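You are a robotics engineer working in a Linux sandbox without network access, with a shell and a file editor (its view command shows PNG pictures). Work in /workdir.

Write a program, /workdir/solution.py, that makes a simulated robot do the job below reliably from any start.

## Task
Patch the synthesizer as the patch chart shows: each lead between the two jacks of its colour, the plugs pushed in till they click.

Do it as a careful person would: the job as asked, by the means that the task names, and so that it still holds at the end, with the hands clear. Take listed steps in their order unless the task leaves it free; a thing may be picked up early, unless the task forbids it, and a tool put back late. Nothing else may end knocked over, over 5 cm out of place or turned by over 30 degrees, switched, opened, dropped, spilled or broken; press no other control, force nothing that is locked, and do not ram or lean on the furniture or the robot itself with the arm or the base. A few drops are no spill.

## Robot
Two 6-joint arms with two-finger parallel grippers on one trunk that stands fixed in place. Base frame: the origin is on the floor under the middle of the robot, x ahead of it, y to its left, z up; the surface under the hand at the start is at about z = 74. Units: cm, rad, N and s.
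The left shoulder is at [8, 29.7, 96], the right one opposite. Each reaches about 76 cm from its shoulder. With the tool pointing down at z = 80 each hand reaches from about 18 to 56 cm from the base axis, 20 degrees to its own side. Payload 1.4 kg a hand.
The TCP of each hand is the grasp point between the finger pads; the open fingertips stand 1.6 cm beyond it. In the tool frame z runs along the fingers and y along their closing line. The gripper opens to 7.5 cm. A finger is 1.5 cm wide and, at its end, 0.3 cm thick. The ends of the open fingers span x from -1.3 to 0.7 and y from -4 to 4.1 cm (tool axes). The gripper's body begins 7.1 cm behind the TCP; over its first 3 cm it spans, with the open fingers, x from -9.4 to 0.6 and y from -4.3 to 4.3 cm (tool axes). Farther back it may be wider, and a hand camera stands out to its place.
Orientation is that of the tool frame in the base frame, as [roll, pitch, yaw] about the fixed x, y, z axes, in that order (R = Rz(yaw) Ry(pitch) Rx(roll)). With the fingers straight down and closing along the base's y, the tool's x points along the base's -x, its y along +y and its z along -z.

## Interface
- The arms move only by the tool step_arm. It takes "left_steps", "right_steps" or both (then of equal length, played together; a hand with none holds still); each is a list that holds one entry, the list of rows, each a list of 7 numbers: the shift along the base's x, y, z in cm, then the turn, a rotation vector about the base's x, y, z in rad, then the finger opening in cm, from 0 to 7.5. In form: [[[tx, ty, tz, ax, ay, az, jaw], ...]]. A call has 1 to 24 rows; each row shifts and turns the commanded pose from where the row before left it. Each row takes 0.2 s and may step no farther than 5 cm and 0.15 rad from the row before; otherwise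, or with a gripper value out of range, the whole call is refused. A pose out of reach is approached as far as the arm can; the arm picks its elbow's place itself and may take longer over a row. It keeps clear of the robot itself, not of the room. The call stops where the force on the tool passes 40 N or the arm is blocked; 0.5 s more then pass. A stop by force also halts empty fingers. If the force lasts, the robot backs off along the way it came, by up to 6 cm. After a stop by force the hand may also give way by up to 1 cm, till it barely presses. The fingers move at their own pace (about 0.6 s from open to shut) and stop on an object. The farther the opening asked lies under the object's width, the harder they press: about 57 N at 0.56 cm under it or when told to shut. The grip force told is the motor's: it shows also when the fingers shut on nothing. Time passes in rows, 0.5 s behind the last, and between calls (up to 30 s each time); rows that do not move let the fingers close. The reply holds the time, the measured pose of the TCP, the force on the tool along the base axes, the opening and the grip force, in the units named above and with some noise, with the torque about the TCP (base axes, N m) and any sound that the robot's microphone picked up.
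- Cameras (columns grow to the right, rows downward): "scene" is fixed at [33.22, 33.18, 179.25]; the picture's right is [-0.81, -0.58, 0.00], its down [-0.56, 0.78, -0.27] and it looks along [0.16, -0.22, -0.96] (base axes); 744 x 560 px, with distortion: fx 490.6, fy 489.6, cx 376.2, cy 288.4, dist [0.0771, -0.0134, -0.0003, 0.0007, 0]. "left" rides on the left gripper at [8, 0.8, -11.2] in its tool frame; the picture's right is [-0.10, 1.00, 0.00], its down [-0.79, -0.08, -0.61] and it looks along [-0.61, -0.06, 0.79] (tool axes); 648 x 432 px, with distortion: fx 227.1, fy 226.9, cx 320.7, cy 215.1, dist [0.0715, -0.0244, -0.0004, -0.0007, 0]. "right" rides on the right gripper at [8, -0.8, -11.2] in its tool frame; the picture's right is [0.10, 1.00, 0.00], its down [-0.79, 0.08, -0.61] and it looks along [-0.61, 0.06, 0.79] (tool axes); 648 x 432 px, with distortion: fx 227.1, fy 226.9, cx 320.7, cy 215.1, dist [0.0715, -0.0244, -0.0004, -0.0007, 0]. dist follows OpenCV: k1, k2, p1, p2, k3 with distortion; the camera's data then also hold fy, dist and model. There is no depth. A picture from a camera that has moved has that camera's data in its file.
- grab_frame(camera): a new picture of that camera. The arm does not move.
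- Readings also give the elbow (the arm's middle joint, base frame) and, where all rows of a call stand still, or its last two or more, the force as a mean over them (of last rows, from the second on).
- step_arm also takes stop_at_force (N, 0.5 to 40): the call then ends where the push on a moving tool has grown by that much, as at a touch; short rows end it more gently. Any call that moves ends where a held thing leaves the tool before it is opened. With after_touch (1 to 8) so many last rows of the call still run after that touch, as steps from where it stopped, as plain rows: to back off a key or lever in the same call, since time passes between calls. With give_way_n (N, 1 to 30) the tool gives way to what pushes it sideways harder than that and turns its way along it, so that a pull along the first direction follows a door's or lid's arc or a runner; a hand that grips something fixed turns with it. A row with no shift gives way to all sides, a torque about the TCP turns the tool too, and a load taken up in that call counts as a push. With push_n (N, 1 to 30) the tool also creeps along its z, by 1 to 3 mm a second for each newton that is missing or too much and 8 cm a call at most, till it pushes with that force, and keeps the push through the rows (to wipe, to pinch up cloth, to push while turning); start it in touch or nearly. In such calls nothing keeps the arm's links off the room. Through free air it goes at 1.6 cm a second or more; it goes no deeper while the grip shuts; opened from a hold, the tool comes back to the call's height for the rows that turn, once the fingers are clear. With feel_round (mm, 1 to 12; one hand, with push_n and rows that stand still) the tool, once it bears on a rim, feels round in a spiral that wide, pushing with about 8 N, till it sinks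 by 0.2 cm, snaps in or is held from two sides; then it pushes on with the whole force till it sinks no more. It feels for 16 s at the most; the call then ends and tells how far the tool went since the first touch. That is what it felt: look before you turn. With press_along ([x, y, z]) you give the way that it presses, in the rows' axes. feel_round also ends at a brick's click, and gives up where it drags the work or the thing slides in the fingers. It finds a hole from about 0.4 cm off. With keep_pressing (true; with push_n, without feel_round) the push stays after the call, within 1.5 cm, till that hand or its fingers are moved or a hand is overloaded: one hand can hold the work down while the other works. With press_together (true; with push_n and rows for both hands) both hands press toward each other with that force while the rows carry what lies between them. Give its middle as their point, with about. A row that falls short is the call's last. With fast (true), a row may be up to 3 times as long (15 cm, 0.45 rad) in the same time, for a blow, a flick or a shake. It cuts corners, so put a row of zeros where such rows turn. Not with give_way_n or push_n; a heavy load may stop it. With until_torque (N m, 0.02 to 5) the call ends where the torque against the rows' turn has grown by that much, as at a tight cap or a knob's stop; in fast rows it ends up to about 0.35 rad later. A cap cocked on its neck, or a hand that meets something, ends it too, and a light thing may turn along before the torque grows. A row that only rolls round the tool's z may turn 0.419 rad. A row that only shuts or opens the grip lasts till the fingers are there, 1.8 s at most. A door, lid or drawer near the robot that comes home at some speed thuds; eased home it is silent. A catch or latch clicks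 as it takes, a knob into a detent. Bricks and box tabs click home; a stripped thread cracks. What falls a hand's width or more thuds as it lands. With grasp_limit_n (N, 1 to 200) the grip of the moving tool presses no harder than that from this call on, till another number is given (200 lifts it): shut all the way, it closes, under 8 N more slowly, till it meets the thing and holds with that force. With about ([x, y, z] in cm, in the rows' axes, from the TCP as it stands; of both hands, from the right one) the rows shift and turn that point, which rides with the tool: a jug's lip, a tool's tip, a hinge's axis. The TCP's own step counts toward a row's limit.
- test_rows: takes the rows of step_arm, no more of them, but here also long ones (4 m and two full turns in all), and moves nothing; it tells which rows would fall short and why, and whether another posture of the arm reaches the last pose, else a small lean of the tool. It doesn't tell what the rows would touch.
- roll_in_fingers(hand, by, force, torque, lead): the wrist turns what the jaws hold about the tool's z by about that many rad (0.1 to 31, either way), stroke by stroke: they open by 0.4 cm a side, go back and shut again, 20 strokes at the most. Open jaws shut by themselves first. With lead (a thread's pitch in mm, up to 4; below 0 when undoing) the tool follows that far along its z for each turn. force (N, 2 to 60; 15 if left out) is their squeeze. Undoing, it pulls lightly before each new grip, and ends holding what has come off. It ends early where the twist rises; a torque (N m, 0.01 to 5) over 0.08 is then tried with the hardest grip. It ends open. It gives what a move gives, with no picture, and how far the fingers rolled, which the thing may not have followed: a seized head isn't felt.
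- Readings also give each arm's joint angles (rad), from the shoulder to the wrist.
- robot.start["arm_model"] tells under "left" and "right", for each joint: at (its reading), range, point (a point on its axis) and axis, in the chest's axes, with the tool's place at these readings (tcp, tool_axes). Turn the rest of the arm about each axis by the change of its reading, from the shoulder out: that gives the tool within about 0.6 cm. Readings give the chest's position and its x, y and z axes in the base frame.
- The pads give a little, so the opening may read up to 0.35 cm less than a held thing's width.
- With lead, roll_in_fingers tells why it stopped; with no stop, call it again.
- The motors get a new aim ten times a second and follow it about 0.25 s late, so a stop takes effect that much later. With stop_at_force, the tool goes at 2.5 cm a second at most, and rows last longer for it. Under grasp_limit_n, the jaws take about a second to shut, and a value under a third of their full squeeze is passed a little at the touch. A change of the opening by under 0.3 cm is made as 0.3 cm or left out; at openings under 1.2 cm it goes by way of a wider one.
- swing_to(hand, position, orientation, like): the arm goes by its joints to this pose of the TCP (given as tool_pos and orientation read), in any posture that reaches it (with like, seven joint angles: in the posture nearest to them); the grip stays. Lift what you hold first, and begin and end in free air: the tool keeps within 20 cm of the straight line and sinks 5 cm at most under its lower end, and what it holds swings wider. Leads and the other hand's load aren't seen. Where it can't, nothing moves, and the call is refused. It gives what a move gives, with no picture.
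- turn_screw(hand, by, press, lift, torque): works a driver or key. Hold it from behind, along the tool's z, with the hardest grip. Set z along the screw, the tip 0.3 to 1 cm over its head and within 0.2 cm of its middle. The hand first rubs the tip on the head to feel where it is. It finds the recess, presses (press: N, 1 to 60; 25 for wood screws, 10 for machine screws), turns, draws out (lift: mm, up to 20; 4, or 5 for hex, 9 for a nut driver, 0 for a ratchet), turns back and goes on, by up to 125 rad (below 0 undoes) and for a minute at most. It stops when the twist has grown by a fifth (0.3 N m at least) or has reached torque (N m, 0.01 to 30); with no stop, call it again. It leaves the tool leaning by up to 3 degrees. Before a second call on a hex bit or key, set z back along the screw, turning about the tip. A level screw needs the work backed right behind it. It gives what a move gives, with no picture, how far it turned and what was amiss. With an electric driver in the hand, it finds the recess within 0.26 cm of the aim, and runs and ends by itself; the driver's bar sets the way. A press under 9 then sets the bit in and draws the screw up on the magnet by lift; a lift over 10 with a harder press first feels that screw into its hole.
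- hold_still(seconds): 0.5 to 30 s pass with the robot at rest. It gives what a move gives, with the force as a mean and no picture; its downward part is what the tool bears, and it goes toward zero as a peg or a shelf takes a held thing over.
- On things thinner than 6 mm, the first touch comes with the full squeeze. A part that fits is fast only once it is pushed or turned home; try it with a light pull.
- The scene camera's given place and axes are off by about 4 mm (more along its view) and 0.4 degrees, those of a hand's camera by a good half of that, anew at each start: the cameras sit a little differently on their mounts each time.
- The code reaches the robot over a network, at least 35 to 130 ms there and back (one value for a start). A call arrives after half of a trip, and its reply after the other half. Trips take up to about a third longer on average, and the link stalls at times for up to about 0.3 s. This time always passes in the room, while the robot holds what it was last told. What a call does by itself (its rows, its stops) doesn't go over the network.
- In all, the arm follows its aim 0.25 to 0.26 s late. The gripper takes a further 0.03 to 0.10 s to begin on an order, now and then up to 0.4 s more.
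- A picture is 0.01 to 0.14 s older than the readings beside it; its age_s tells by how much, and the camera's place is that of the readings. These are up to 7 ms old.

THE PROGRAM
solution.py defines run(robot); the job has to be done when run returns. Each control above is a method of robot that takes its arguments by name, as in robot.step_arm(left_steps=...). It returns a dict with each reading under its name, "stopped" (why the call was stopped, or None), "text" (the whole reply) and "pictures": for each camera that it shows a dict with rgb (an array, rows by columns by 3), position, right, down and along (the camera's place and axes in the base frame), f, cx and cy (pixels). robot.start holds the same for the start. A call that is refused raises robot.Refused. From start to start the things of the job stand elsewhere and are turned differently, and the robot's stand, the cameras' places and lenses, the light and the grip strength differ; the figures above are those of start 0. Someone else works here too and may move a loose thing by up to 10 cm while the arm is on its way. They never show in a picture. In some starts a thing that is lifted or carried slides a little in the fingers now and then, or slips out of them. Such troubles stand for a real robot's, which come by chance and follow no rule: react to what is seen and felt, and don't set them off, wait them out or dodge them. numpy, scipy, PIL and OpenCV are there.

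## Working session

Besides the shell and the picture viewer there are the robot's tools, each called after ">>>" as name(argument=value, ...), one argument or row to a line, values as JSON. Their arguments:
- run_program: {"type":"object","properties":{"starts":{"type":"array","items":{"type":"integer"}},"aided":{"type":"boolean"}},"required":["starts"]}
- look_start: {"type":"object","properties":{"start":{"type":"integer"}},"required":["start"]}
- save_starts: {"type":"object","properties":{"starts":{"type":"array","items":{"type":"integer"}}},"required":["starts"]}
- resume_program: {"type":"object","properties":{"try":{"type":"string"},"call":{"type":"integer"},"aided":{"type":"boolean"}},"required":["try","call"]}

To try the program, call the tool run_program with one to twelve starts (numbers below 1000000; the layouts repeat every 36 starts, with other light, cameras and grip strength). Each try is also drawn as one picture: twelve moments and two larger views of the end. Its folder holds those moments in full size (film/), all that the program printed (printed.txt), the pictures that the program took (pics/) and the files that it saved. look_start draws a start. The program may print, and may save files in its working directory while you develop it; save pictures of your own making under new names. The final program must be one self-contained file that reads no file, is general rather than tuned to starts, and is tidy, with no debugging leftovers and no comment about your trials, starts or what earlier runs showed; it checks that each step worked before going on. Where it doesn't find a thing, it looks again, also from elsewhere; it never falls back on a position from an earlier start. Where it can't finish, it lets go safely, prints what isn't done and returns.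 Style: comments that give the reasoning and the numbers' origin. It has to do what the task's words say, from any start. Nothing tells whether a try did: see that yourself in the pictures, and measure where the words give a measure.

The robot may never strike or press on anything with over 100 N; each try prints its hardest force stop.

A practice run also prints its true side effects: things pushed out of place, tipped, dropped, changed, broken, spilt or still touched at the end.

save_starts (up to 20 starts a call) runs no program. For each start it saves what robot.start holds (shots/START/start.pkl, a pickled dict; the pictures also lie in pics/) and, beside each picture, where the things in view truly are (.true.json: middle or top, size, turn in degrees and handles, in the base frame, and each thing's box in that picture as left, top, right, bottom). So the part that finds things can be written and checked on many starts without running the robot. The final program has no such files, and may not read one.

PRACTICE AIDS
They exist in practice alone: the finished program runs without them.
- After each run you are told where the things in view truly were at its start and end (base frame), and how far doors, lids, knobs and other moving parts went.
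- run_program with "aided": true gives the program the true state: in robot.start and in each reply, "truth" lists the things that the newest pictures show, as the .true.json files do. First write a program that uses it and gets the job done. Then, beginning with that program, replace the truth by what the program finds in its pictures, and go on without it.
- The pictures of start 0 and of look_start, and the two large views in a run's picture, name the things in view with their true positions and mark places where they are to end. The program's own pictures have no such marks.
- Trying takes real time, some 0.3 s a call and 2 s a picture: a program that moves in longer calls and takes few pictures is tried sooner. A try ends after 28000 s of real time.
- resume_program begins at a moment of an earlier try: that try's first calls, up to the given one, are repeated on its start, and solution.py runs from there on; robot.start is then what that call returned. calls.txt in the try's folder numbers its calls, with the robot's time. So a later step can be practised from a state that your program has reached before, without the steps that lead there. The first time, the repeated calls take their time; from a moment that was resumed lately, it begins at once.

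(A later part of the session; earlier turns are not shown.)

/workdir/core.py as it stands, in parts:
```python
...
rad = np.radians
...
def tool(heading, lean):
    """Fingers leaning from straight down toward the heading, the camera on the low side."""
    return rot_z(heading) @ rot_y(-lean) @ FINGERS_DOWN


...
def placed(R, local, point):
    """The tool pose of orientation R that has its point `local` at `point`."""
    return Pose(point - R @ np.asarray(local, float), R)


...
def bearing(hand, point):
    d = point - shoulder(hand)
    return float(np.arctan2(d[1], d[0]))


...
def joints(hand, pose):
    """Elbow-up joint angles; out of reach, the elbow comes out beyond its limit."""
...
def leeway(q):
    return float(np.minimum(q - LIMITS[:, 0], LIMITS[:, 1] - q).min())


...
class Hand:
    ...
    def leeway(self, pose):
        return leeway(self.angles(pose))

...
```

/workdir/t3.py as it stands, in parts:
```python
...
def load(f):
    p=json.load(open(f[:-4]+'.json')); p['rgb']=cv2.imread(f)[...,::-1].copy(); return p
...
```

```bash
cd /workdir && cat src/b_panel.py src/e_rig.py
```

```text
# ---------------------------------------------------------------- the panel
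# Panel frame: origin amid the jacks, x toward the knobs, y to the left. Sizes as measured on
# rectified pictures of the synthesizer: jacks 4.4 by 4.0 cm apart, rings 1.9 cm across.

PANEL_Z = TABLE + 5.1
FAR, NEAR, HALF = 12.0, -7.0, 14.5
MODULES = ['SEQ', 'OSC', 'LFO', 'ENV', 'FILTER', 'AMP']
LABELS = [['PITCH', 'WIDTH', 'SINE', 'GATE', 'CUT', 'IN'],
          ['GATE', 'OUT', 'RAMP', 'OUT', 'IN', 'PAN'],
          ['TICK', 'PITCH', 'SYNC', 'FLIP', 'OUT', 'LEVEL']]
GRID = [(col, row) for row in range(3) for col in range(6)]


def jack_place(jack):
    return np.array([4.0 * (1 - jack[1]), 4.4 * (2.5 - jack[0]), 0.])


def jack_name(jack):
    return f'{MODULES[jack[0]]} {LABELS[jack[1]][jack[0]]}'


def panel_pose(x, y, yaw, z=PANEL_Z):
    return Pose([x, y, z], rot_z(yaw))


def panel_drawing(scale):
    """The red channel of the panel, its words drawn as bars of their length."""
    k = 40
    image = np.full((int((FAR - NEAR) * k), int(2 * HALF * k)), 55, np.uint8)

    def px(x, y):
        return int(round((HALF - y) * k - .5)), int(round((FAR - x) * k - .5))

    for s in (1, -1):
        cv2.rectangle(image, px(FAR, HALF * s), px(NEAR, 13.4 * s), 120, -1)
    for col, row in GRID:
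        x, y, _ = jack_place((col, row))
        word = 0.26 * len(LABELS[row][col])
        cv2.circle(image, px(x, y), int(0.95 * k), 135, -1)
        cv2.circle(image, px(x, y), int(0.35 * k), 25, -1)
        cv2.rectangle(image, px(x - 1.2, y + word), px(x - 1.85, y - word), 150, -1)
        if row == 0:
            word = 0.27 * len(MODULES[col]) + 0.15
            cv2.rectangle(image, px(7.1, y + 2.1), px(5.55, y - 2.1), 215, -1)
            cv2.rectangle(image, px(6.7, y + word), px(5.95, y - word), 165, -1)
            cv2.circle(image, px(10.1, y), int(0.95 * k), 25, -1)
    return cv2.resize(image, None, fx=scale / k, fy=scale / k, interpolation=cv2.INTER_AREA)


def detail(grey, fine, coarse):
    """Band-passed log brightness, which is the same in any light."""
    g = np.log(grey.astype(np.float32) + 25)
    return cv2.GaussianBlur(g, (0, 0), fine) - cv2.GaussianBlur(g, (0, 0), coarse)


def best_match(image, template):
    """Correlation, row and column of the template's best place; 0 if that lies on the rim."""
    m = cv2.matchTemplate(image, template, cv2.TM_CCOEFF_NORMED)
    _, score, _, (col, row) = cv2.minMaxLoc(m)
    if not (0 < col < m.shape[1] - 1 and 0 < row < m.shape[0] - 1):
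        return 0., row, col

    def between(a, b, c):
        return 0.5 * (a - c) / min(a - 2 * b + c, -1e-9)

    return score, row + between(*m[row - 1:row + 2, col]), col + between(*m[row, col - 1:col + 2])


def search_panel(view):
    """The synthesizer anywhere on the table before the robot: correlation and pose."""
    scale, template = 4, detail(panel_drawing(4), 0.8, 4)
    best = (0., None)
    for yaw in rad(np.arange(-40, 41, 2.)):
        frame = panel_pose(46, 0, yaw)
        image = view.plan(frame, (38, 52), (72, 104), scale)[..., 0]
        score, row, col = best_match(detail(image, 0.6, 4), template)
        if score > best[0]:
            best = score, Pose(frame.at([38 - row / scale - FAR, 52 - col / scale - HALF, 0]), frame.R)
    return best


def aim_roughly(view, panel):
    """Corrects a hand camera's pose that may be off by up to 9 degrees, on the whole panel."""
    scale = 3
    template = detail(panel_drawing(scale), 0.7, 3)[4 * scale:]    # without the knobs, which stand up
    soft = cv2.GaussianBlur(view.rgb[..., 0], (0, 0), 1)
    best = (-1., view)
    for a in range(-9, 10, 3):
        for b in range(-9, 10, 3):
            for c in range(-9, 10, 3):
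                trial = view.moved(view.pose.nudged(np.r_[0, 0, 0, rad([a, b, c])]))
                image = trial.plan(panel, (FAR - 4 + 2, HALF + 2), (19, 2 * HALF + 4), scale, soft)
                score, row, col = best_match(detail(image, 0.5, 3), template)
                if score > best[0]:
                    shift = panel.R @ [row / scale - 2, col / scale - 2, 0]
                    best = score, trial.moved(trial.pose.shifted(shift))
    return best[1]


PANEL_DETAIL = detail(panel_drawing(10), 1.0, 12)


def ring_drawing():
    r = np.hypot(*np.mgrid[-12:13, -12:13]) / 10
    grey = 52 + 78 * np.clip((0.95 - r) * 10 + .5, 0, 1) - 110 * np.clip((0.35 - r) * 10 + .5, 0, 1)
    return cv2.GaussianBlur(grey.astype(np.float32), (0, 0), 1.0)


def find_marks(view, panel, reach, rings_only):
    """Panel points and their pixels: jacks with their labels and the gaps in the name strip,
    or, free of any error in the drawn words, the rings alone."""
    image = detail(view.plan(panel, (FAR + 2, HALF + 2), (FAR - NEAR + 4, 2 * HALF + 4), 10)[..., 0], 0.7, 12)
    spots = [(jack_place(j), (12, 12, 12) if rings_only else (13, 20, 17)) for j in GRID]
    if not rings_only:
        spots += [(np.array([6.3, 4.4 * k, 0]), (13, 13, 20)) for k in range(-2, 3)]
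    n, ring = int(reach * 10), ring_drawing()
    points, pixels = [], []
    for place, (up, down, side) in spots:
        r, c = int((FAR - place[0]) * 10), int((HALF - place[1]) * 10)
        template = ring if rings_only else PANEL_DETAIL[r - up:r + down + 1, c - side:c + side + 1]
        score, row, col = best_match(image[r + 20 - up - n:r + 21 + down + n,
                                           c + 20 - side - n:c + 21 + side + n], template)
        start = np.array([FAR - (r + .5) / 10, HALF - (c + .5) / 10, 0]) if rings_only else place
        pixel = view.pixel(panel.at(start - [(row - n) / 10, (col - n) / 10, 0]))
        if score > 0.55 and view.inside(pixel, 6):
            points.append(place)
            pixels.append(pixel)
    return np.array(points), np.array(pixels)


def fit_panel(view, panel, slack):
    """Refits the camera's pose to the panel; slack is its doubt in cm and rad.
    Gives the refitted view and the rings that agree with it, or None."""
    weight = 0.3 / np.repeat(slack, 3)
    x = np.zeros(6)
    for reach, rings_only in ((1.4, False), (0.8, False), (0.4, True)):
        points, pixels = find_marks(view.moved(view.pose.nudged(x)), panel, reach, rings_only)
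        if len(points) < 4:
            return None

        def misfit(x):
            return np.r_[(view.moved(view.pose.nudged(x)).pixel(panel.at(points)) - pixels).ravel(), x * weight]

        for loss in ('soft_l1', 'cauchy'):
            x = least_squares(misfit, x, loss=loss, f_scale=0.7, x_scale=np.repeat(slack, 3), max_nfev=30).x
    good = np.linalg.norm(misfit(x)[:-6].reshape(-1, 2), axis=1) < 1
    return (view.moved(view.pose.nudged(x)), points[good], pixels[good]) if good.sum() >= 4 else None


# ---------------------------------------------------------------- the robot

class Trouble(Exception):
    """A step did not work; the caller sorts things out and tries again."""


class Hand:
    def __init__(self, name, start):
        self.name = name
        self.offsets = np.zeros(6)    # true joint angles minus those read
        self.read(start)
        self.command = self.reading
        self.jaw = 7.5
        self.given_mount = self.reading.inverse() * View(start['pictures'][name]).pose
        self.mount = self.given_mount
        self.plug = None              # the held plug, in the tool frame

    def read(self, reply):
        n = self.name
        self.reading = Pose(reply[n + '_tool_pos'],
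                            Rotation.from_euler('xyz', reply[n + '_orientation']).as_matrix())
        self.width = reply[n + '_grip_width']
        self.force = np.array(reply.get(n + '_mean force', reply[n + '_ft_force']), float)

    def true(self, reading):
        return forward(self.name, joints(self.name, reading) + self.offsets)[0]

    def angles(self, pose):
        return joints(self.name, pose) - self.offsets

    def leeway(self, pose):
        return leeway(self.angles(pose))

    @property
    def pose(self):
        return self.true(self.reading)

    @property
    def aim(self):
        return self.true(self.command)


def pace(rows, gently):
    """Each row's share of a way, less at the start and the stop."""
    t = (np.arange(rows) + .5) / rows
    speed = np.sin(np.pi * t) ** 2 if gently else np.minimum(1, 4.5 * np.minimum(t, 1 - t))
    return speed / speed.sum()


class Rig:
    """Moves the hands by their true poses and takes pictures with their true camera poses."""

    def __init__(self, robot):
        self.robot = robot
        self.hands = {name: Hand(name, robot.start) for name in SIDE}
        self.scene_pose = View(robot.start['pictures']['scene']).pose
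        self.heard = ''

    def note(self, reply):
        for hand in self.hands.values():
            hand.read(reply)
        self.heard = str(reply.get('heard', ''))
        self.short = any('out of reach' in key for key in reply)
        self.stopped = reply['stopped']
        return reply

    def send(self, paths, **options):
        """Plays true poses, one a row, for one or both hands. True if all rows were played."""
        count = len(next(iter(paths.values())))
        for first in range(0, count, 24):
            steps = {}
            for hand, path in paths.items():
                rows = []
                for pose in path[first:first + 24]:
                    command = forward(hand.name, hand.angles(pose))[0]
                    step = hand.command.to(command)
                    step *= min(1, 4.95 / max(norm(step[:3]), 1e-9), 0.148 / max(norm(step[3:]), 1e-9))
                    hand.command = hand.command.nudged(step)
                    rows.append([*map(float, step), float(hand.jaw)])
                steps[hand.name + '_steps'] = [rows]
            self.note(self.robot.step_arm(**steps, **options))
            cut = bool(self.stopped or self.short)
            for hand in paths:
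                if cut or 'push_n' in options or norm(hand.command.p - hand.reading.p) > 1.5:
                    hand.command = hand.reading
            if cut:
                return False
        return True

    def move(self, goals, speed=20., straight=True, gently=False, **options):
        """Goes to the goals {hand: pose} at a mean speed in cm/s, on straight lines or by the joints.
        Gently, each call starts and stops smoothly and lasts three swings of a hanging plug."""
        ways = {hand: self.way(hand, hand.aim, goal, straight) for hand, goal in goals.items()}
        peak, rows = 2. if gently else 1.3, 1
        for way in ways.values():
            poses = [way(t) for t in np.linspace(0, 1, 9)]
            steps = np.array([a.to(b) for a, b in zip(poses, poses[1:])])
            length, swing = 8 * np.linalg.norm(steps.reshape(-1, 2, 3), axis=2).max(0)
            rows = max(rows, int(np.ceil(max(length / (0.2 * speed), peak * length / 4.8, peak * swing / 0.14))))
        calls = -(-rows // 24)
        rows = max(-(-rows // calls), 18 if gently else 1)
        shares = np.cumsum(pace(rows, gently))
        return all(self.send({hand: [way((k + t) / calls) for t in shares] for hand, way in ways.items()},
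                             **options) for k in range(calls))

    @staticmethod
    def way(hand, start, goal, straight):
        """The pose at each share of the way: on a line where the arm can follow it, else by the joints."""
        if hand.leeway(goal) < 0.01:
            raise Trouble(f'the {hand.name} hand cannot reach {np.round(goal.p)}')
        step = start.to(goal)
        if straight and all(hand.leeway(start.nudged(step * t)) > 0.01 for t in np.linspace(0.1, 0.9, 9)):
            return lambda t: start.nudged(step * t)
        a, b = joints(hand.name, start), joints(hand.name, goal)
        return lambda t: forward(hand.name, a + (b - a) * t)[0]

    def settle(self, hand, goal, within=0.08, tries=3):
        """Friction leaves the hand short of its aim: aims beyond by what is missing."""
        for _ in range(tries):
            error = hand.pose.to(goal)
            if norm(error[:3]) < within:
                break
            self.send({hand: [hand.aim.nudged(error)]})

    def grip(self, hand, jaw, **options):
        hand.jaw = jaw
        self.send({hand: [hand.aim] * 2}, **options)

    def wait(self, seconds):
        self.note(self.robot.hold_still(seconds=seconds))

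    def look(self, hand=None):
        name = hand.name if hand else 'scene'
        view = View(self.robot.grab_frame(camera=name)['pictures'][name])
        if hand is None:
            return view.moved(self.scene_pose)
        view.reading = view.pose * hand.given_mount.inverse()
        view.hand = hand
        return view.moved(hand.true(view.reading) * hand.mount)
```

```bash
cd /workdir && cat src/f_calib.py dbg.py x1.py solution.py
```

```text
# ---------------------------------------------------------------- calibration

def calibrate(rig, panel, sightings):
    """Fits the joints' zero errors, the cameras' mounts and the synthesizer's place to sightings
    (view, points, pixels) of its jacks. Gives the panel's pose and each sighting's misfit in pixels."""
    # The doubts are those that the robot's description gives for joints and cameras.
    arm = np.r_[rad([1.5, 1, 1, 3.5, 3.5, 3.5]), [0.2] * 3, [rad(0.25)] * 3]
    doubt = np.r_[arm, arm, [0.4, 0.4, 0.8], [rad(0.4)] * 3, [3, 3, 0.1, 0.15]]
    scene = View(rig.robot.start['pictures']['scene']).pose
    hands = list(rig.hands.values())
    angles = [joints(v.hand.name, v.reading) if hasattr(v, 'hand') else None for v, _, _ in sightings]
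    yaw = np.arctan2(panel.R[1, 0], panel.R[0, 0])

    def unpack(z):
        x = z * doubt
        arms = {h: (x[12 * k:12 * k + 6], h.given_mount.nudged(x[12 * k + 6:12 * k + 12]))
                for k, h in enumerate(hands)}
        return arms, scene.nudged(x[24:30]), panel_pose(panel.p[0] + x[30], panel.p[1] + x[31],
                                                        yaw + x[32], PANEL_Z + x[33])

    def errors(z):
        arms, scene_pose, place = unpack(z)
        for (view, points, pixels), q in zip(sightings, angles):
            pose = scene_pose
            if q is not None:
                offsets, mount = arms[view.hand]
                pose = forward(view.hand.name, q + offsets)[0] * mount
            yield view.moved(pose).pixel(place.at(points)) - pixels

    def misfit(z):
        # The play of the joints, about 1 mm, shifts all jacks of a picture alike: 1 pixel.
        parts = [np.r_[((e - e.mean(0)) / 0.6).ravel(), e.mean(0) / (0.8 if q is not None else 0.2)]
                 for e, q in zip(errors(z), angles)]
        return np.concatenate(parts + [z])

    z = least_squares(misfit, np.zeros(len(doubt)), loss='soft_l1', f_scale=2., max_nfev=25).x
    arms, rig.scene_pose, place = unpack(z)
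    for hand in hands:
        hand.offsets, hand.mount = arms[hand]
    return place, [float(np.sqrt((e ** 2).sum(1).mean())) for e in errors(z)]


def viewpoint(hand, target, heading, lean, distance):
    """A tool pose whose camera has the target amid the part of its picture that the gripper leaves
    free, as near as the arm can get to the wished lean and distance."""
    for more in range(0, 12):
        R = tool(bearing(hand.name, target) + heading * (1 - more / 14), rad(lean + 3 * more))
        pose = placed(R, hand.mount.p, target - R @ unit([-0.27, 0, 1]) * (distance + 0.7 * more))
        if hand.leeway(pose) > 0.1 and min(pose.p[2], pose.at(hand.mount.p)[2]) > PANEL_Z + 7:
            return pose
    return None


def parking(hand):
    return Pose([24, 40 * SIDE[hand.name], 99], tool(0, rad(20)))


def survey(rig):
    """Finds the synthesizer and calibrates both arms and the scene camera on its jacks."""
    rig.move({hand: parking(hand) for hand in rig.hands.values()}, straight=False)
    scene = rig.look()
    score, panel = search_panel(scene)
    seen = fit_panel(scene, panel, (0.5, 0.005)) if score > 0.45 else None
    if seen is None:
        raise Trouble('the synthesizer is not to be seen')
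    sightings = [(scene,) + seen[1:]]
    for hand in rig.hands.values():
        taken = 0
        for heading, lean, distance in ((0, 5, 33), (0.8, 15, 27), (0.5, 50, 30), (0, 25, 20),
                                        (-0.5, 50, 30), (-0.8, 15, 27)):
            pose = viewpoint(hand, panel.at([1.5, 0, 0]), heading * SIDE[hand.name], lean, distance)
            if pose is None:
                continue
            rig.move({hand: pose}, straight=False)
            view = rig.look(hand)
            seen = fit_panel(aim_roughly(view, panel) if taken < 2 else view, panel, (2., 0.1))
            if seen is not None and len(seen[1]) >= 8:
                sightings.append((view,) + seen[1:])
                taken += 1
                panel, misfits = calibrate(rig, panel, sightings)
        rig.move({hand: parking(hand)}, straight=False)
    print('misfits', np.round(misfits, 1), [len(s[1]) for s in sightings])
    return panel
import sys,pickle,time,os
sys.path.insert(0,'/workdir')
import numpy as np
np.set_printoptions(precision=2,suppress=True,linewidth=170)
class Wrap:
    """logs every call to log.txt"""
    def __init__(s,robot):
        s.r=robot; s.start=robot.start; s.Refused=robot.Refused; s.n=0; s.f=open('log.txt','w',buffering=1); s.truth=robot.start.get('truth'); s.t=0
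        sys.stdout=s.f
    def __getattr__(s,name):
        def f(**kw):
            r=getattr(s.r,name)(**kw); s.n+=1
            if 'truth' in r: s.truth=r['truth']
            if 't' in r:
                s.t=r['t']
                ex={k:v for k,v in r.items() if not any(k.endswith(e) for e in ['tool_pos','orientation','ft_force','wrist_torque','grip_width','grasp_force','joint angles','elbow',"tool's z of",'mean force']) and k not in ('text','t','pictures','truth','chest position','chest axes') and v is not None}
                hs=[h for h in ('left','right') if h+'_steps' in kw] or ['left','right']
                print(f"  #{s.n} {r['t']}",*[f"{h[0]}:{r[h+'_tool_pos']} F{r[h+'_ft_force']} w{r[h+'_grip_width']}" for h in hs],{k:v for k,v in kw.items() if 'steps' not in k} or '',ex or '')
            else: print(f'  #{s.n}',name,kw)
            return r
        return f
def say(*a): print(*a,file=sys.__stdout__); print(*a)
def save(obj,name): pickle.dump(obj,open(name,'wb'))
def state(rig,robot,name,*more):
    save((robot.n,{n:{k:v for k,v in h.__dict__.items()} for n,h in rig.hands.items()},rig.scene_pose,more),name+'.pkl'); print('STATE',name,robot.n)
def restore(robot,f):
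    import core
    n,hs,sp,more=pickle.load(open(f,'rb'))
    rig=object.__new__(core.Rig); rig.robot=robot; rig.scene_pose=sp; rig.hands={}; robot.n=n
    for k,d in hs.items(): h=object.__new__(core.Hand); h.__dict__=d; rig.hands[k]=h
    return (rig,)+more
def precal(rig,k):
    p,hs,rig.scene_pose=pickle.load(open(f'/workdir/cal{k}.pkl','rb'))
    for n,(o,m) in hs.items(): rig.hands[n].offsets,rig.hands[n].mount=o,m
    return p
def plugs(robot,colour):
    return sorted([np.array(t['centre']) for t in robot.truth if t['name']==colour+' plug'],key=lambda c:c[2])
from dbg import *
from core import *
def P(robot): return plugs(robot,'pink')
def pframe(tip,d,y):   # z toward the tip
    d=unit(d); y=unit(y-d*(y@d)); return Pose(tip,np.array([np.cross(y,d),y,d]).T)
Y=np.array([0,1.,0])
PIN=pframe(np.array([0,0,0.1]),[np.cos(rad(25)),0,-np.sin(rad(25))],Y)
dB=np.array([np.sin(rad(25)),0,np.cos(rad(25))])
BAR=pframe(np.array([-0.55,0,0])+5.4*dB,dB,Y)
def catch(rig,robot,H,k=0):
    s=SIDE[H.name]; h=-s*rad(49); H.jaw=5
    rig.look(H); c=P(robot)[0]; tip=c-[0,0,3.6]
    R=tool(h,rad(75)); rig.move({H:placed(R,H.mount.p,tip-level(h)*17+[0,0,0.5])}); rig.look(H); rig.wait(0.5); rig.look(H); say('hang',c,P(robot)[0]); tip=P(robot)[0]-[0,0,3.6]
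    g=placed(tool(h,rad(115)),PIN.p,tip)
    rig.move({H:g.shifted(-4*level(h))}); rig.look(H); rig.move({H:g},speed=8); rig.settle(H,g,0.12); rig.look(H); rig.grip(H,0); rig.look(H)
    say('caught',H.width,H.pose.local(P(robot)[0]),PIN.at([0,0,-3.6])); H.plug=PIN; assert 0.2<H.width<0.7
def take_poses(I,H,T,hI,lean=80):
    gI=Pose(T,tool(hI,rad(lean))); F=gI*BAR; best=None
    for ph in rad(np.arange(0,360,3)):
        gH=F*Pose([0,0,0],rot_z(ph))*H.plug.inverse()
        c=abs(gH.R[2,2])+(gH.R[:,2]@gI.R[:,1]*SIDE[H.name]>0)*9
        if best is None or c<best[0]: best=c,gH
    return gI,best[1],F.R[:,2]
def take(rig,robot,I,H,gI,d):
    I.jaw=3.0
    rig.move({I:gI.shifted(-7*d)}); rig.look(I)
    rig.move({I:gI},speed=6); rig.settle(I,gI,0.12); rig.look(I); say('before',I.pose.local(P(robot)[-1]),BAR.at([0,0,-3.6]))
    rig.grip(I,0); rig.grip(H,3); rig.move({H:H.aim.shifted(-7*H.aim.R[:,2])}); rig.look(H); rig.look(I); say('taken',I.width,I.pose.local(P(robot)[-1])); I.plug=BAR; H.plug=None; assert I.width>1
def over(I,J,hI,h):
    return placed(tool(hI,rad(25)),I.plug.p,J+[0,0,h])
def beside(H,J,hH,z): return Pose(np.r_[(J-15*level(hH))[:2],z],tool(hH,rad(55)))
def servo(rig,I,panel):
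    v=rig.look(I); s=fit_panel(v,panel,(0.5,0.02))
    if s is None: say('no panel'); return np.zeros(3)
    true=s[0].pose*I.mount.inverse(); e=true.at(I.plug.p)-I.pose.at(I.plug.p)
    say('servo',len(s[1]),v.pose.to(s[0].pose)*[1,1,1,57,57,57],e); return e
import sys; sys.path.insert(0,'/workdir')
from x1 import *
def run(robot):
    robot=Wrap(robot); rig,panel,J,e=restore(robot,'/workdir/runs/016_start0/felt.pkl'); L,R=rig.hands['left'],rig.hands['right']
    rig.grip(R,2.8); rig.move({R:R.aim.shifted([0,0,6])}); rig.look(R); rig.look(L); say(P(robot))
    hI=rad(58)
    gI,gH,d=take_poses(R,L,np.r_[(J+3*level(hI))[:2],99],hI); say(R.leeway(gI),L.leeway(gH),gH.R[:,2])
    rig.move({R:gI.shifted(-11*d)}); rig.move({L:gH}); rig.look(R); rig.look()
    take(rig,robot,R,L,gI,d)
    state(rig,robot,'taken2',panel)
    R.plug=Pose(BAR.p+0.4*dB,BAR.R)
    J=panel.at(jack_place((1,0))); hI=bearing('right',J)
    rig.move({L:beside(L,J-8*level(bearing('left',J)),bearing('left',J),100)})
    rig.move({R:over(R,J,hI,4)}); rig.look(); rig.look(L)
    e=servo(rig,R,panel)
    g=over(R,J-e,hI,0.6); rig.move({R:g},speed=5); e=servo(rig,R,panel); say(P(robot),R.pose.at(R.plug.p)-(J-e))
    state(rig,robot,'over',panel,J,e)
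    rig.send({R:[R.aim]*2},push_n=15,feel_round=5,press_along=[0,0,-1]); say(R.pose.at(R.plug.p)-(J-e),R.force,rig.stopped,rig.heard)
    rig.look(R); rig.look(L); say(P(robot))
    rig.grip(R,2.8); rig.move({R:R.aim.shifted([0,0,10])}); rig.move({R:parking(R)},straight=False); rig.look(L); rig.look(); say(P(robot))
    state(rig,robot,'done',panel,J,e)
```

View /workdir/start0/pics/000_scene.png

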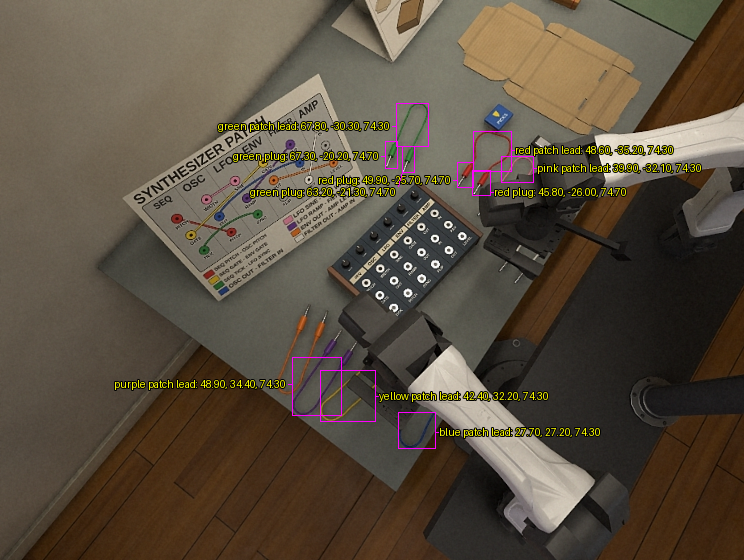

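```bash
cd /workdir && ls runs/ runs/010_start0 runs/010_start0/pics runs/014_start0/pics runs/016_start0/pics runs/017_start0/pics | head -150; cat t3.py t6.py t7.py crop.py; ls shots/0 shots/0/pics; cat shots/0/pics/*scene.true.json | head -c 5000
```

```text
runs/:
002_start1
004_start0
005_start0
006_start0
007_start0
008_start0
008_start13
008_start5
009_start0
009_start1
010_start0
011_start0
012_start0
013_start0
014_start0
015_start0
016_start0
017_start0

runs/010_start0:
calls.txt
film
film.png
hang.pkl
log.txt
pics
printed.txt
solution.py

runs/010_start0/pics:
000_left.json
000_left.png
000_right.json
000_right.png
000_scene.json
000_scene.png
002_right.json
002_right.png
008_right.json
008_right.png
013_left.json
013_left.png
015_left.json
015_left.png
017_left.json
017_left.png
020_left.json
020_left.png

runs/014_start0/pics:
026_left.json
026_left.png
028_left.json
028_left.png
030_left.json
030_left.png
032_left.json
032_left.png
037_left.json
037_left.png
039_left.json
039_left.png
042_scene.json
042_scene.png
045_right.json
045_right.png
047_right.json
047_right.png
051_right.json
051_right.png
055_left.json
055_left.png
056_right.json
056_right.png
059_left.json
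059_left.png
061_left.json
061_left.png
063_left.json
063_left.png
065_left.json
065_left.png
071_left.json
071_left.png
073_left.json
073_left.png
074_scene.json
074_scene.png

runs/016_start0/pics:
077_scene.json
077_scene.png
079_scene.json
079_scene.png
081_scene.json
081_scene.png
083_scene.json
083_scene.png
084_left.json
084_left.png
085_right.json
085_right.png
087_right.json
087_right.png
090_right.json
090_right.png
091_left.json
091_left.png

runs/017_start0/pics:
094_left.json
094_left.png
097_right.json
097_right.png
098_left.json
098_left.png
102_right.json
102_right.png
103_scene.json
103_scene.png
105_right.json
105_right.png
111_right.json
111_right.png
115_left.json
115_left.png
116_right.json
116_right.png
import sys,pickle,glob,json,time
from core import *
np.set_printoptions(precision=2,suppress=True,linewidth=170)
def load(f):
    p=json.load(open(f[:-4]+'.json')); p['rgb']=cv2.imread(f)[...,::-1].copy(); return p
d=sys.argv[1]
class R: pass
robot=R(); robot.start=pickle.load(open('shots/%s/start.pkl'%d.split('start')[1],'rb'))
rig=Rig(robot)
scene=View(load(d+'/pics/002_scene.png'))
score,panel=search_panel(scene)
s=fit_panel(scene,panel,(0.5,0.005)); sightings=[(scene,)+s[1:]]
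for f in sorted(glob.glob(d+'/pics/0*_[lr]*.png'))[2:]:
    v=View(load(f)); h=rig.hands[f.split('_')[-1][:-4]]; v.reading=v.pose*h.given_mount.inverse(); v.hand=h
    print(forward(h.name,joints(h.name,v.reading))[0].to(v.reading),end=' ')
    a=aim_roughly(v,panel); s=fit_panel(a,panel,(2.,0.1))
    if s is None: continue
    sightings.append((v,)+s[1:]); t=time.time()
    p,m=calibrate(rig,panel,sightings)
    print(np.round(m,1),p.p,np.degrees(turn_vector(p.R))[2],np.degrees(h.offsets),h.given_mount.to(h.mount)*[1,1,1,57,57,57],time.time()-t)
pickle.dump((p,{n:(h.offsets,h.mount) for n,h in rig.hands.items()},rig.scene_pose),open('cal%s.pkl'%d.split('start')[1],'wb'))
from core import *
from scipy.spatial import cKDTree
np.set_printoptions(precision=1,suppress=True,linewidth=170)
def box(x0,x1,y0,y1,z0,z1,s=0.5):
    g=np.stack(np.meshgrid(*[np.linspace(a,b,max(2,int((b-a)/s)+1)) for a,b in ((x0,x1),(y0,y1),(z0,z1))]),-1).reshape(-1,3); return g
def hand(jaw):
    P=[]
    for z in np.arange(1.6,-6.6,-0.3):
        x0=np.interp(-z,[-1.6,5],[-0.5,-9.4]); t=np.interp(-z,[-1.6,0,2,5],[0.3,0.8,1.4,2.7])
        for s in (1,-1): P.append(box(x0,0.65,jaw/2,jaw/2+t,z,z,0.3)*[1,s,1])
    P.append(box(-9.4,0.6,-4.3,4.3,-8.6,-6.4)); P.append(box(-9.4,-7,-2,2,-11,-8.6))
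    c=box(-7.4,-1.4,-3,3,-19,-8.6,0.7); P.append(c[np.hypot(c[:,0]+4.4,c[:,1])<3.1])
    P.append(box(7.3,10,-2,2,-13.5,-10.6)); P.append(box(-1.5,8,-1,1,-12.6,-11.8))
    return np.vstack(P)
def frame(tip,d):   # plug frame in tool: z toward the tip, y = tool y
    y=np.array([0,1.,0]); return Pose(tip,np.array([np.cross(y,d),y,d]).T)
H=hand(0.5)
for jaw in (2.6,3.4):
  I=hand(jaw)
  for gam in (0,20,30,40):
    FH=frame([0,0,0.8-gam/30*0.9],[np.cos(rad(gam)),0,-np.sin(rad(gam))]); tH=cKDTree(FH.local(H))
    for beta in (15,25,35):
        d=np.array([np.sin(rad(beta)),0,np.cos(rad(beta))]); FI=frame(np.array([-0.55,0,0])+5.4*d,d); PI=FI.local(I)
        print(jaw,gam,beta,np.array([tH.query(PI@rot_z(rad(ph)).T)[0].min() for ph in range(0,181,15)]))
from core import *
import pickle,json
np.set_printoptions(precision=2,suppress=True,linewidth=170)
S={}; ims=[]
for k in range(36):
    st=pickle.load(open(f'shots/{k}/start.pkl','rb')); v=View(st['pictures']['scene'])
    im=v.plan(Pose([0,0,74.9],np.eye(3)),(80,50),(70,105),5)
    tab=np.median(im[100:300,100:420].reshape(-1,3),0)
    med=cv2.medianBlur(im,61).astype(float)
    for t in json.load(open(f'shots/{k}/pics/000_scene.true.json'))['things']:
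        if t['name'].endswith('plug') and 'box' in t:
            c=np.array(t['centre']); r,cc=int((80-c[0])*5),int((50-c[1])*5)
            w=im[r-9:r+10,cc-9:cc+10].reshape(-1,3).astype(float); 
            if len(w)<100: continue
            l=np.log((w+8)/(med[r,cc]+8)); ch=l-l.mean(1,keepdims=True); i=np.argsort(-np.linalg.norm(ch,axis=1))[10:40]
            S.setdefault(t['name'],[]).append(np.r_[l[i].mean(0),med[r,cc]])
    if k%6==1: ims.append(im)
for n,a in S.items():
    a=np.array(a); print(n,len(a),np.median(a,0),np.percentile(a,10,0),np.percentile(a,90,0))
cv2.imwrite('v/a.jpg',np.vstack([np.hstack(ims[:3]),np.hstack(ims[3:])])[...,::-1])
import sys,cv2,numpy as np
# crop.py out scale cols file[:x0,y0,x1,y1] ...
out,sc,cols=sys.argv[1],float(sys.argv[2]),int(sys.argv[3]); ims=[]
for a in sys.argv[4:]:
    f,_,b=a.partition(':'); im=cv2.imread(f)
    if b: x0,y0,x1,y1=map(int,b.split(',')); im=im[y0:y1,x0:x1]
    im=cv2.resize(im,None,fx=sc,fy=sc,interpolation=cv2.INTER_CUBIC if sc>1 else cv2.INTER_AREA)
    cv2.putText(im,f.split('/')[-1][:-4],(4,14),0,0.5,(0,255,255),1); ims.append(im)
H=max(i.shape[0] for i in ims); W=max(i.shape[1] for i in ims)
ims=[cv2.copyMakeBorder(i,0,H-i.shape[0],0,W-i.shape[1],0) for i in ims]
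while len(ims)%cols: ims.append(np.zeros_like(ims[0]))
cv2.imwrite(out,np.vstack([np.hstack(ims[k:k+cols]) for k in range(0,len(ims),cols)]),[1,90])
shots/0:
pics
start.pkl

shots/0/pics:
000_left.json
000_left.png
000_left.true.json
000_right.json
000_right.png
000_right.true.json
000_scene.json
000_scene.png
000_scene.true.json
{"time_s": 0.0, "things": [{"name": "red patch lead", "centre": [48.6, -35.2, 74.3], "corners": [[46.0, -29.4, 74.7], [46.4, -39.6, 74.2], [52.4, -38.1, 74.2], [50.2, -29.1, 74.7]], "top_z": 74.7, "box": [473, 131, 511, 171]}, {"name": "red plug", "centre": [45.8, -26.0, 74.7], "size": [1.4, 1.4, 7.2], "yaw": -27.0, "tilt": 90, "foot_top_z": [74.0, 75.4], "box": [472, 170, 490, 195]}, {"name": "red plug", "centre": [49.9, -25.7, 74.7], "size": [1.4, 1.4, 7.2], "yaw": -56.0, "tilt": 90, "foot_top_z": [74.0, 75.4], "box": [457, 162, 473, 187]}, {"name": "yellow patch lead", "centre": [42.4, 32.2, 74.3], "corners": [[38.8, 26.3, 74.7], [42.9, 25.3, 74.7], [45.2, 37.1, 74.2], [42.3, 37.6, 74.2]], "top_z": 74.7, "box": [320, 370, 375, 421]}, {"name": "yellow plug", "centre": [38.0, 23.0, 74.7], "size": [1.4, 1.4, 7.2], "yaw": -39.0, "tilt": 90, "foot_top_z": [74.0, 75.4]}, {"name": "yellow plug", "centre": [42.0, 22.0, 74.7], "size": [1.4, 1.4, 7.2], "yaw": -95.0, "tilt": 90, "foot_top_z": [74.0, 75.4]}, {"name": "green patch lead", "centre": [67.8, -30.3, 74.3], "corners": [[64.1, -24.6, 74.7], [67.8, -35.9, 74.2], [70.5, -35.0, 74.2], [68.2, -23.5, 74.7]], "top_z": 74.7, "box": [396, 103, 428, 146]}, {"name": "green plug", "centre": [63.2, -21.3, 74.7], "size": [1.4, 1.4, 7.2], "yaw": -14.0, "tilt": 90, "foot_top_z": [74.0, 75.4], "box": [402, 146, 414, 172]}, {"name": "green plug", "centre": [67.3, -20.2, 74.7], "size": [1.4, 1.4, 7.2], "yaw": -57.0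, "tilt": 90, "foot_top_z": [74.0, 75.4], "box": [385, 141, 397, 168]}, {"name": "blue patch lead", "centre": [27.7, 27.2, 74.3], "corners": [[25.6, 32.1, 74.2], [26.1, 20.6, 74.7], [30.3, 20.9, 74.7], [28.6, 32.3, 74.2]], "top_z": 74.7, "box": [398, 412, 435, 448]}, {"name": "blue plug", "centre": [26.3, 17.2, 74.7], "size": [1.4, 1.4, 7.2], "yaw": -74.0, "tilt": 90, "foot_top_z": [74.0, 75.4]}, {"name": "blue plug", "centre": [30.5, 17.5, 74.7], "size": [1.4, 1.4, 7.2], "yaw": -17.0, "tilt": 90, "foot_top_z": [74.0, 75.4]}, {"name": "pink patch lead", "centre": [39.9, -32.1, 74.3], "corners": [[37.7, -25.5, 74.7], [38.5, -37.2, 74.2], [41.7, -37.1, 74.2], [41.9, -25.5, 74.7]], "top_z": 74.7, "box": [501, 156, 533, 182]}, {"name": "pink plug", "centre": [37.7, -22.1, 74.7], "size": [1.4, 1.4, 7.2], "yaw": -26.0, "tilt": 90, "foot_top_z": [74.0, 75.4]}, {"name": "pink plug", "centre": [41.9, -22.1, 74.7], "size": [1.4, 1.4, 7.2], "yaw": -30.0, "tilt": 90, "foot_top_z": [74.0, 75.4]}, {"name": "purple patch lead", "centre": [48.9, 34.4, 74.3], "corners": [[47.3, 39.6, 74.2], [47.1, 27.7, 74.7], [51.3, 27.9, 74.7], [50.2, 39.9, 74.2]], "top_z": 74.7, "box": [292, 357, 341, 415]}]}
```

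```bash
cd /workdir && P=runs/014_start0/pics; python3 crop.py v/a.jpg 1 3 $P/028_left.png $P/032_left.png $P/037_left.png $P/039_left.png $P/045_right.png $P/047_right.png $P/051_right.png $P/055_left.png $P/056_right.png; P=runs/017_start0/pics;  python3 crop.py v/b.jpg 1 3 runs/014_start0/pics/061_left.png runs/016_start0/pics/084_left.png runs/016_start0/pics/085_right.png runs/016_start0/pics/087_right.png runs/016_start0/pics/091_left.png $P/097_right.png $P/102_right.png $P/105_right.png $P/115_left.png
```

```text
(no output)
```

View /workdir/v/a.jpg

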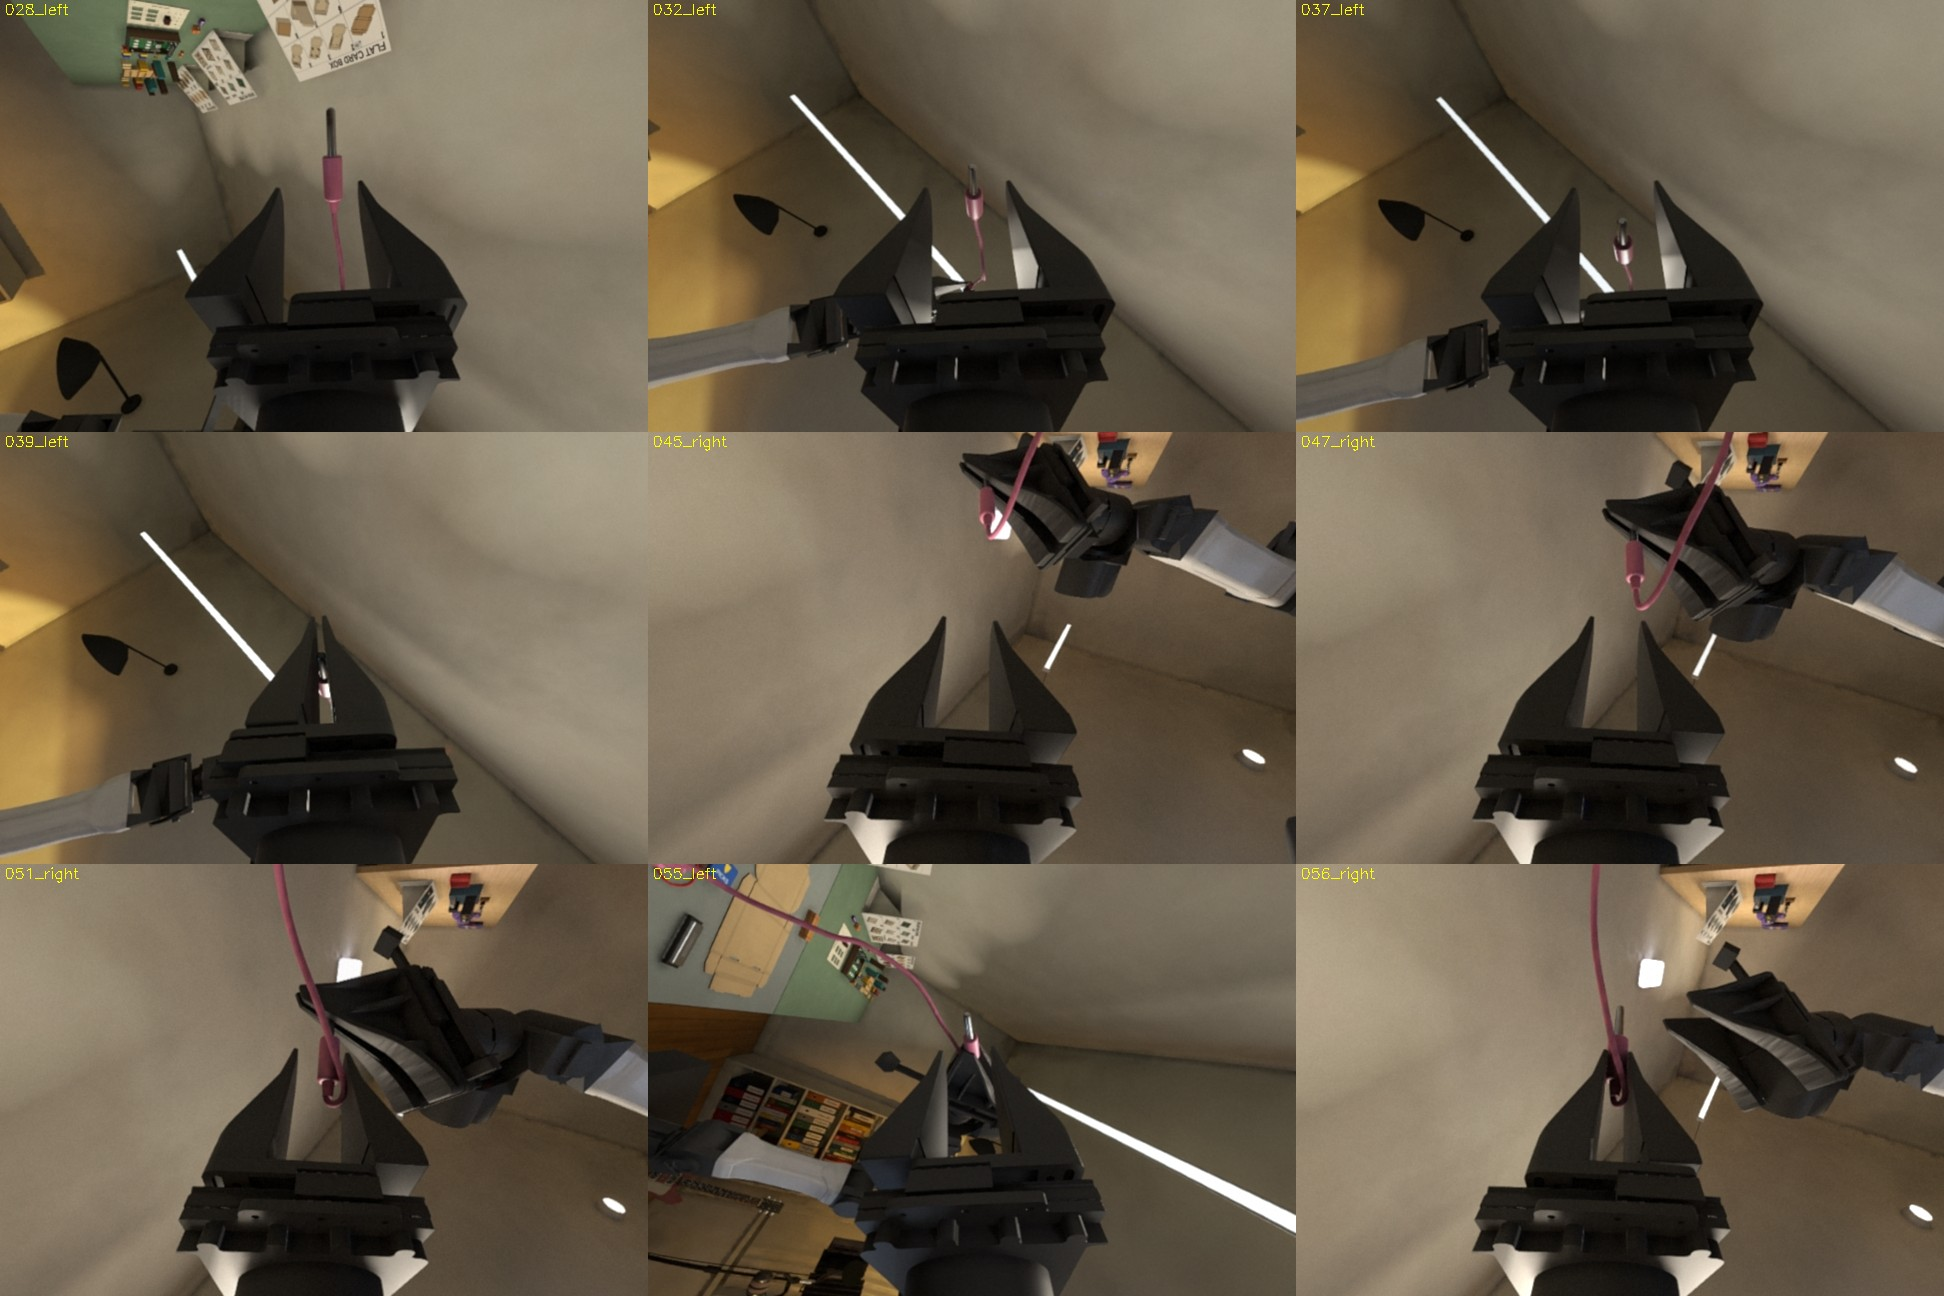

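View /workdir/v/b.jpg

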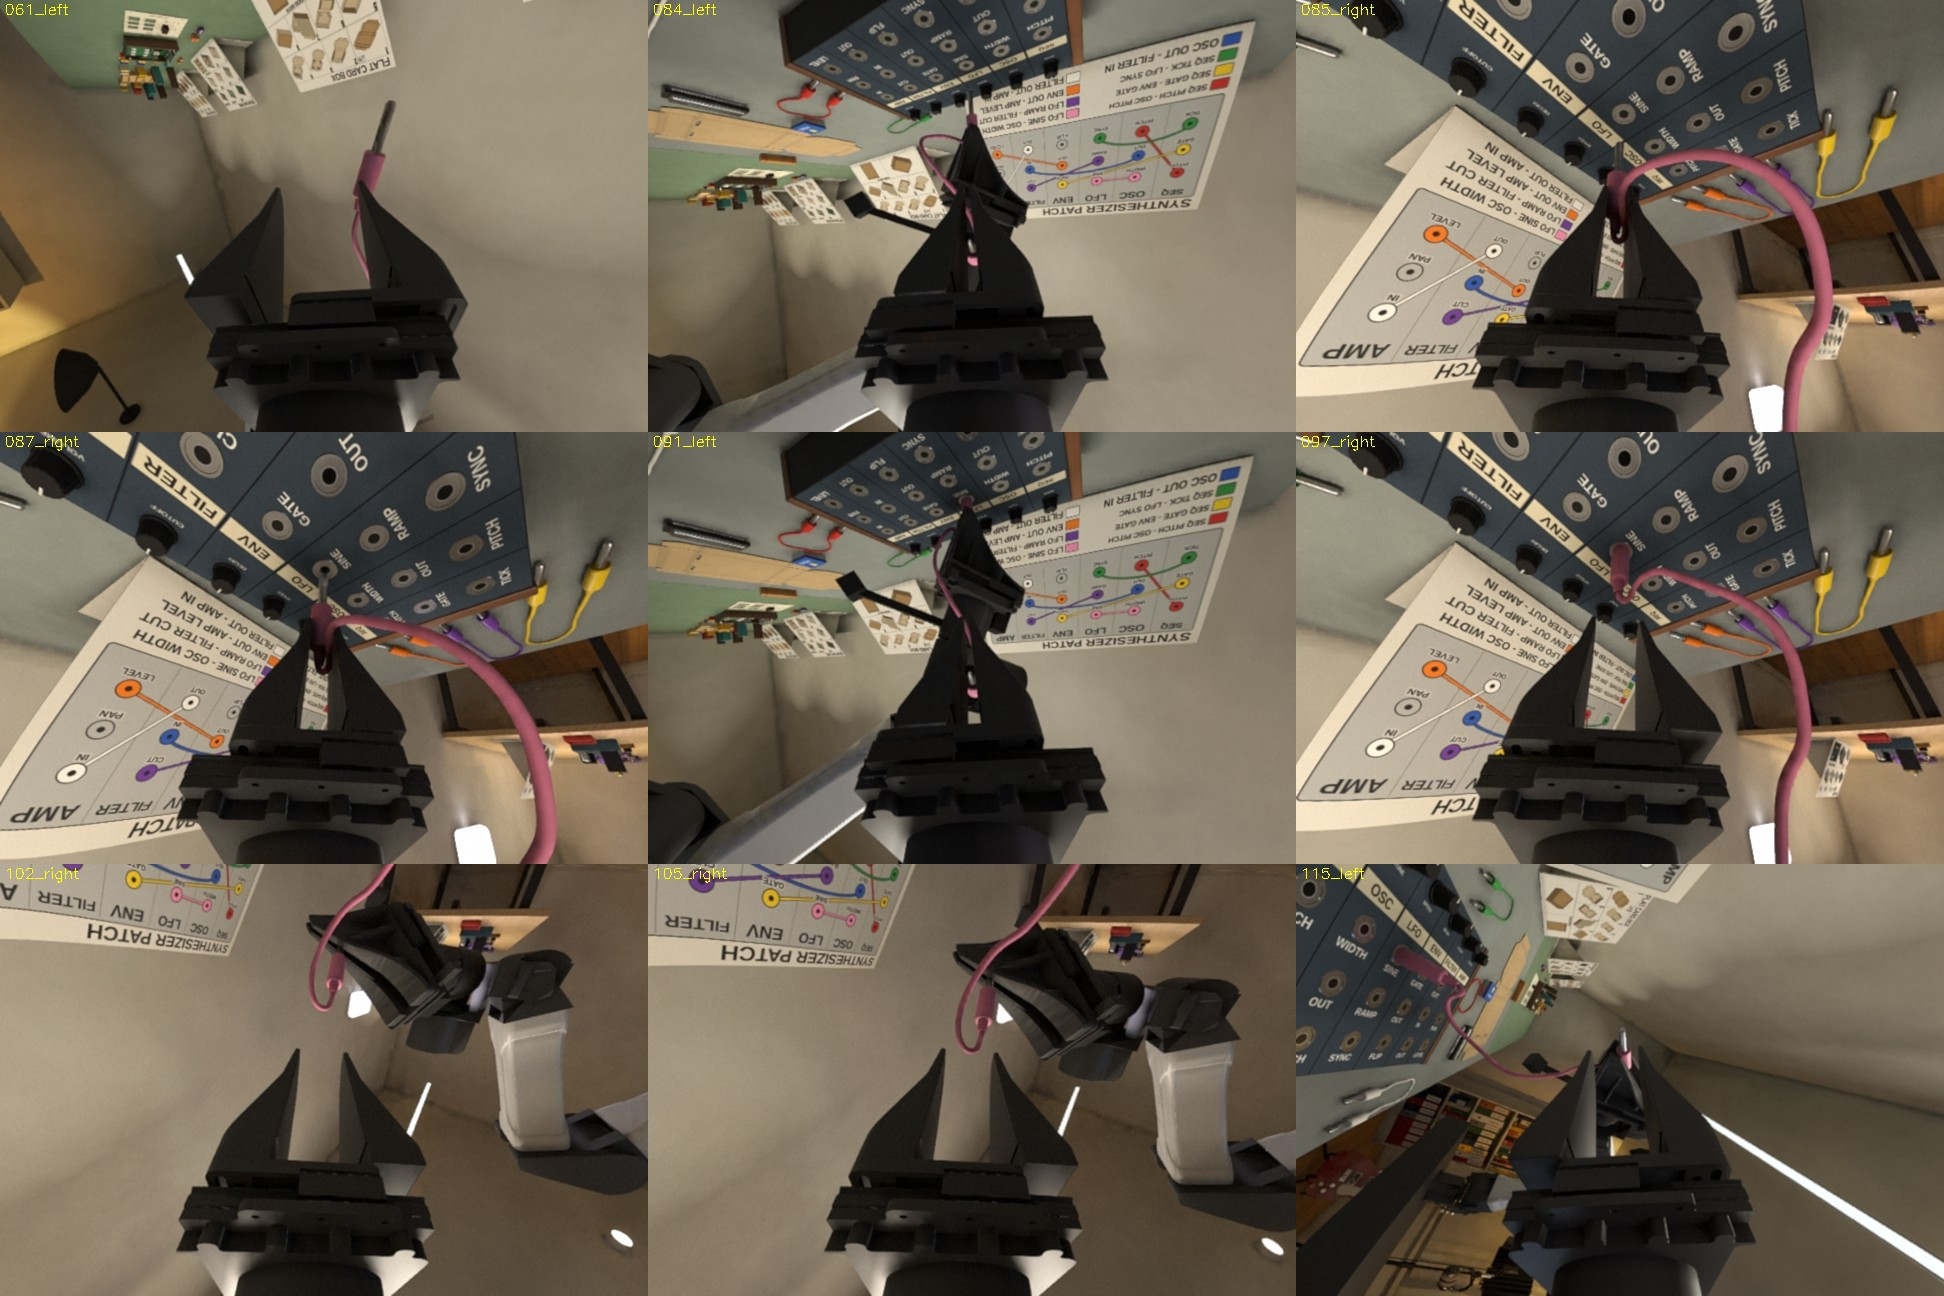

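```bash
cd /workdir && cat > t8.py <<'E'
from core import *
import pickle
np.set_printoptions(precision=1,suppress=True,linewidth=190)
S=pickle.load(open('synths.pkl','rb')); print(type(S),S[0] if not isinstance(S,dict) else list(S.items())[0])
def ins(hand,J,beta,h,dh=0):
    d=np.array([np.sin(beta),0,np.cos(beta)]); tip=np.array([-0.55,0,0])+5.4*d
    return placed(tool(bearing(hand,J)+dh,beta),tip,J+[0,0,h])
for b in (15,20,25,30,35,40,45):
    out=[]
    for h in (-3,1,3,6,9):
        rs=[r for r in np.arange(20,80,.5) if leeway(joints('left',ins('left',np.array([6+r,30,79.1]),rad(b),h)))>0.12]
        out.append((min(rs),max(rs)))
    print(b,np.array(out).tolist())
E
python3 t8.py
```

```text
<class 'dict'> (0, (array([46.9,  0.1, 79.1]), np.float64(-0.13962634015954636)))
15 [[20.0, 54.0], [20.0, 53.5], [20.0, 52.5], [20.0, 51.5], [20.0, 50.5]]
20 [[20.0, 56.5], [20.0, 55.5], [20.0, 55.0], [20.0, 54.0], [20.0, 52.5]]
25 [[20.0, 58.5], [20.0, 57.5], [20.0, 57.0], [20.0, 56.0], [20.0, 55.0]]
30 [[20.0, 60.5], [20.0, 60.0], [20.0, 59.5], [20.0, 58.5], [20.0, 57.0]]
35 [[22.0, 63.0], [20.0, 62.0], [20.0, 61.5], [20.0, 60.5], [20.0, 59.5]]
40 [[24.5, 65.0], [20.0, 64.0], [20.0, 63.5], [20.0, 63.0], [20.0, 61.5]]
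45 [[27.0, 66.5], [23.5, 66.0], [20.0, 65.5], [20.0, 65.0], [20.0, 64.0]]
```

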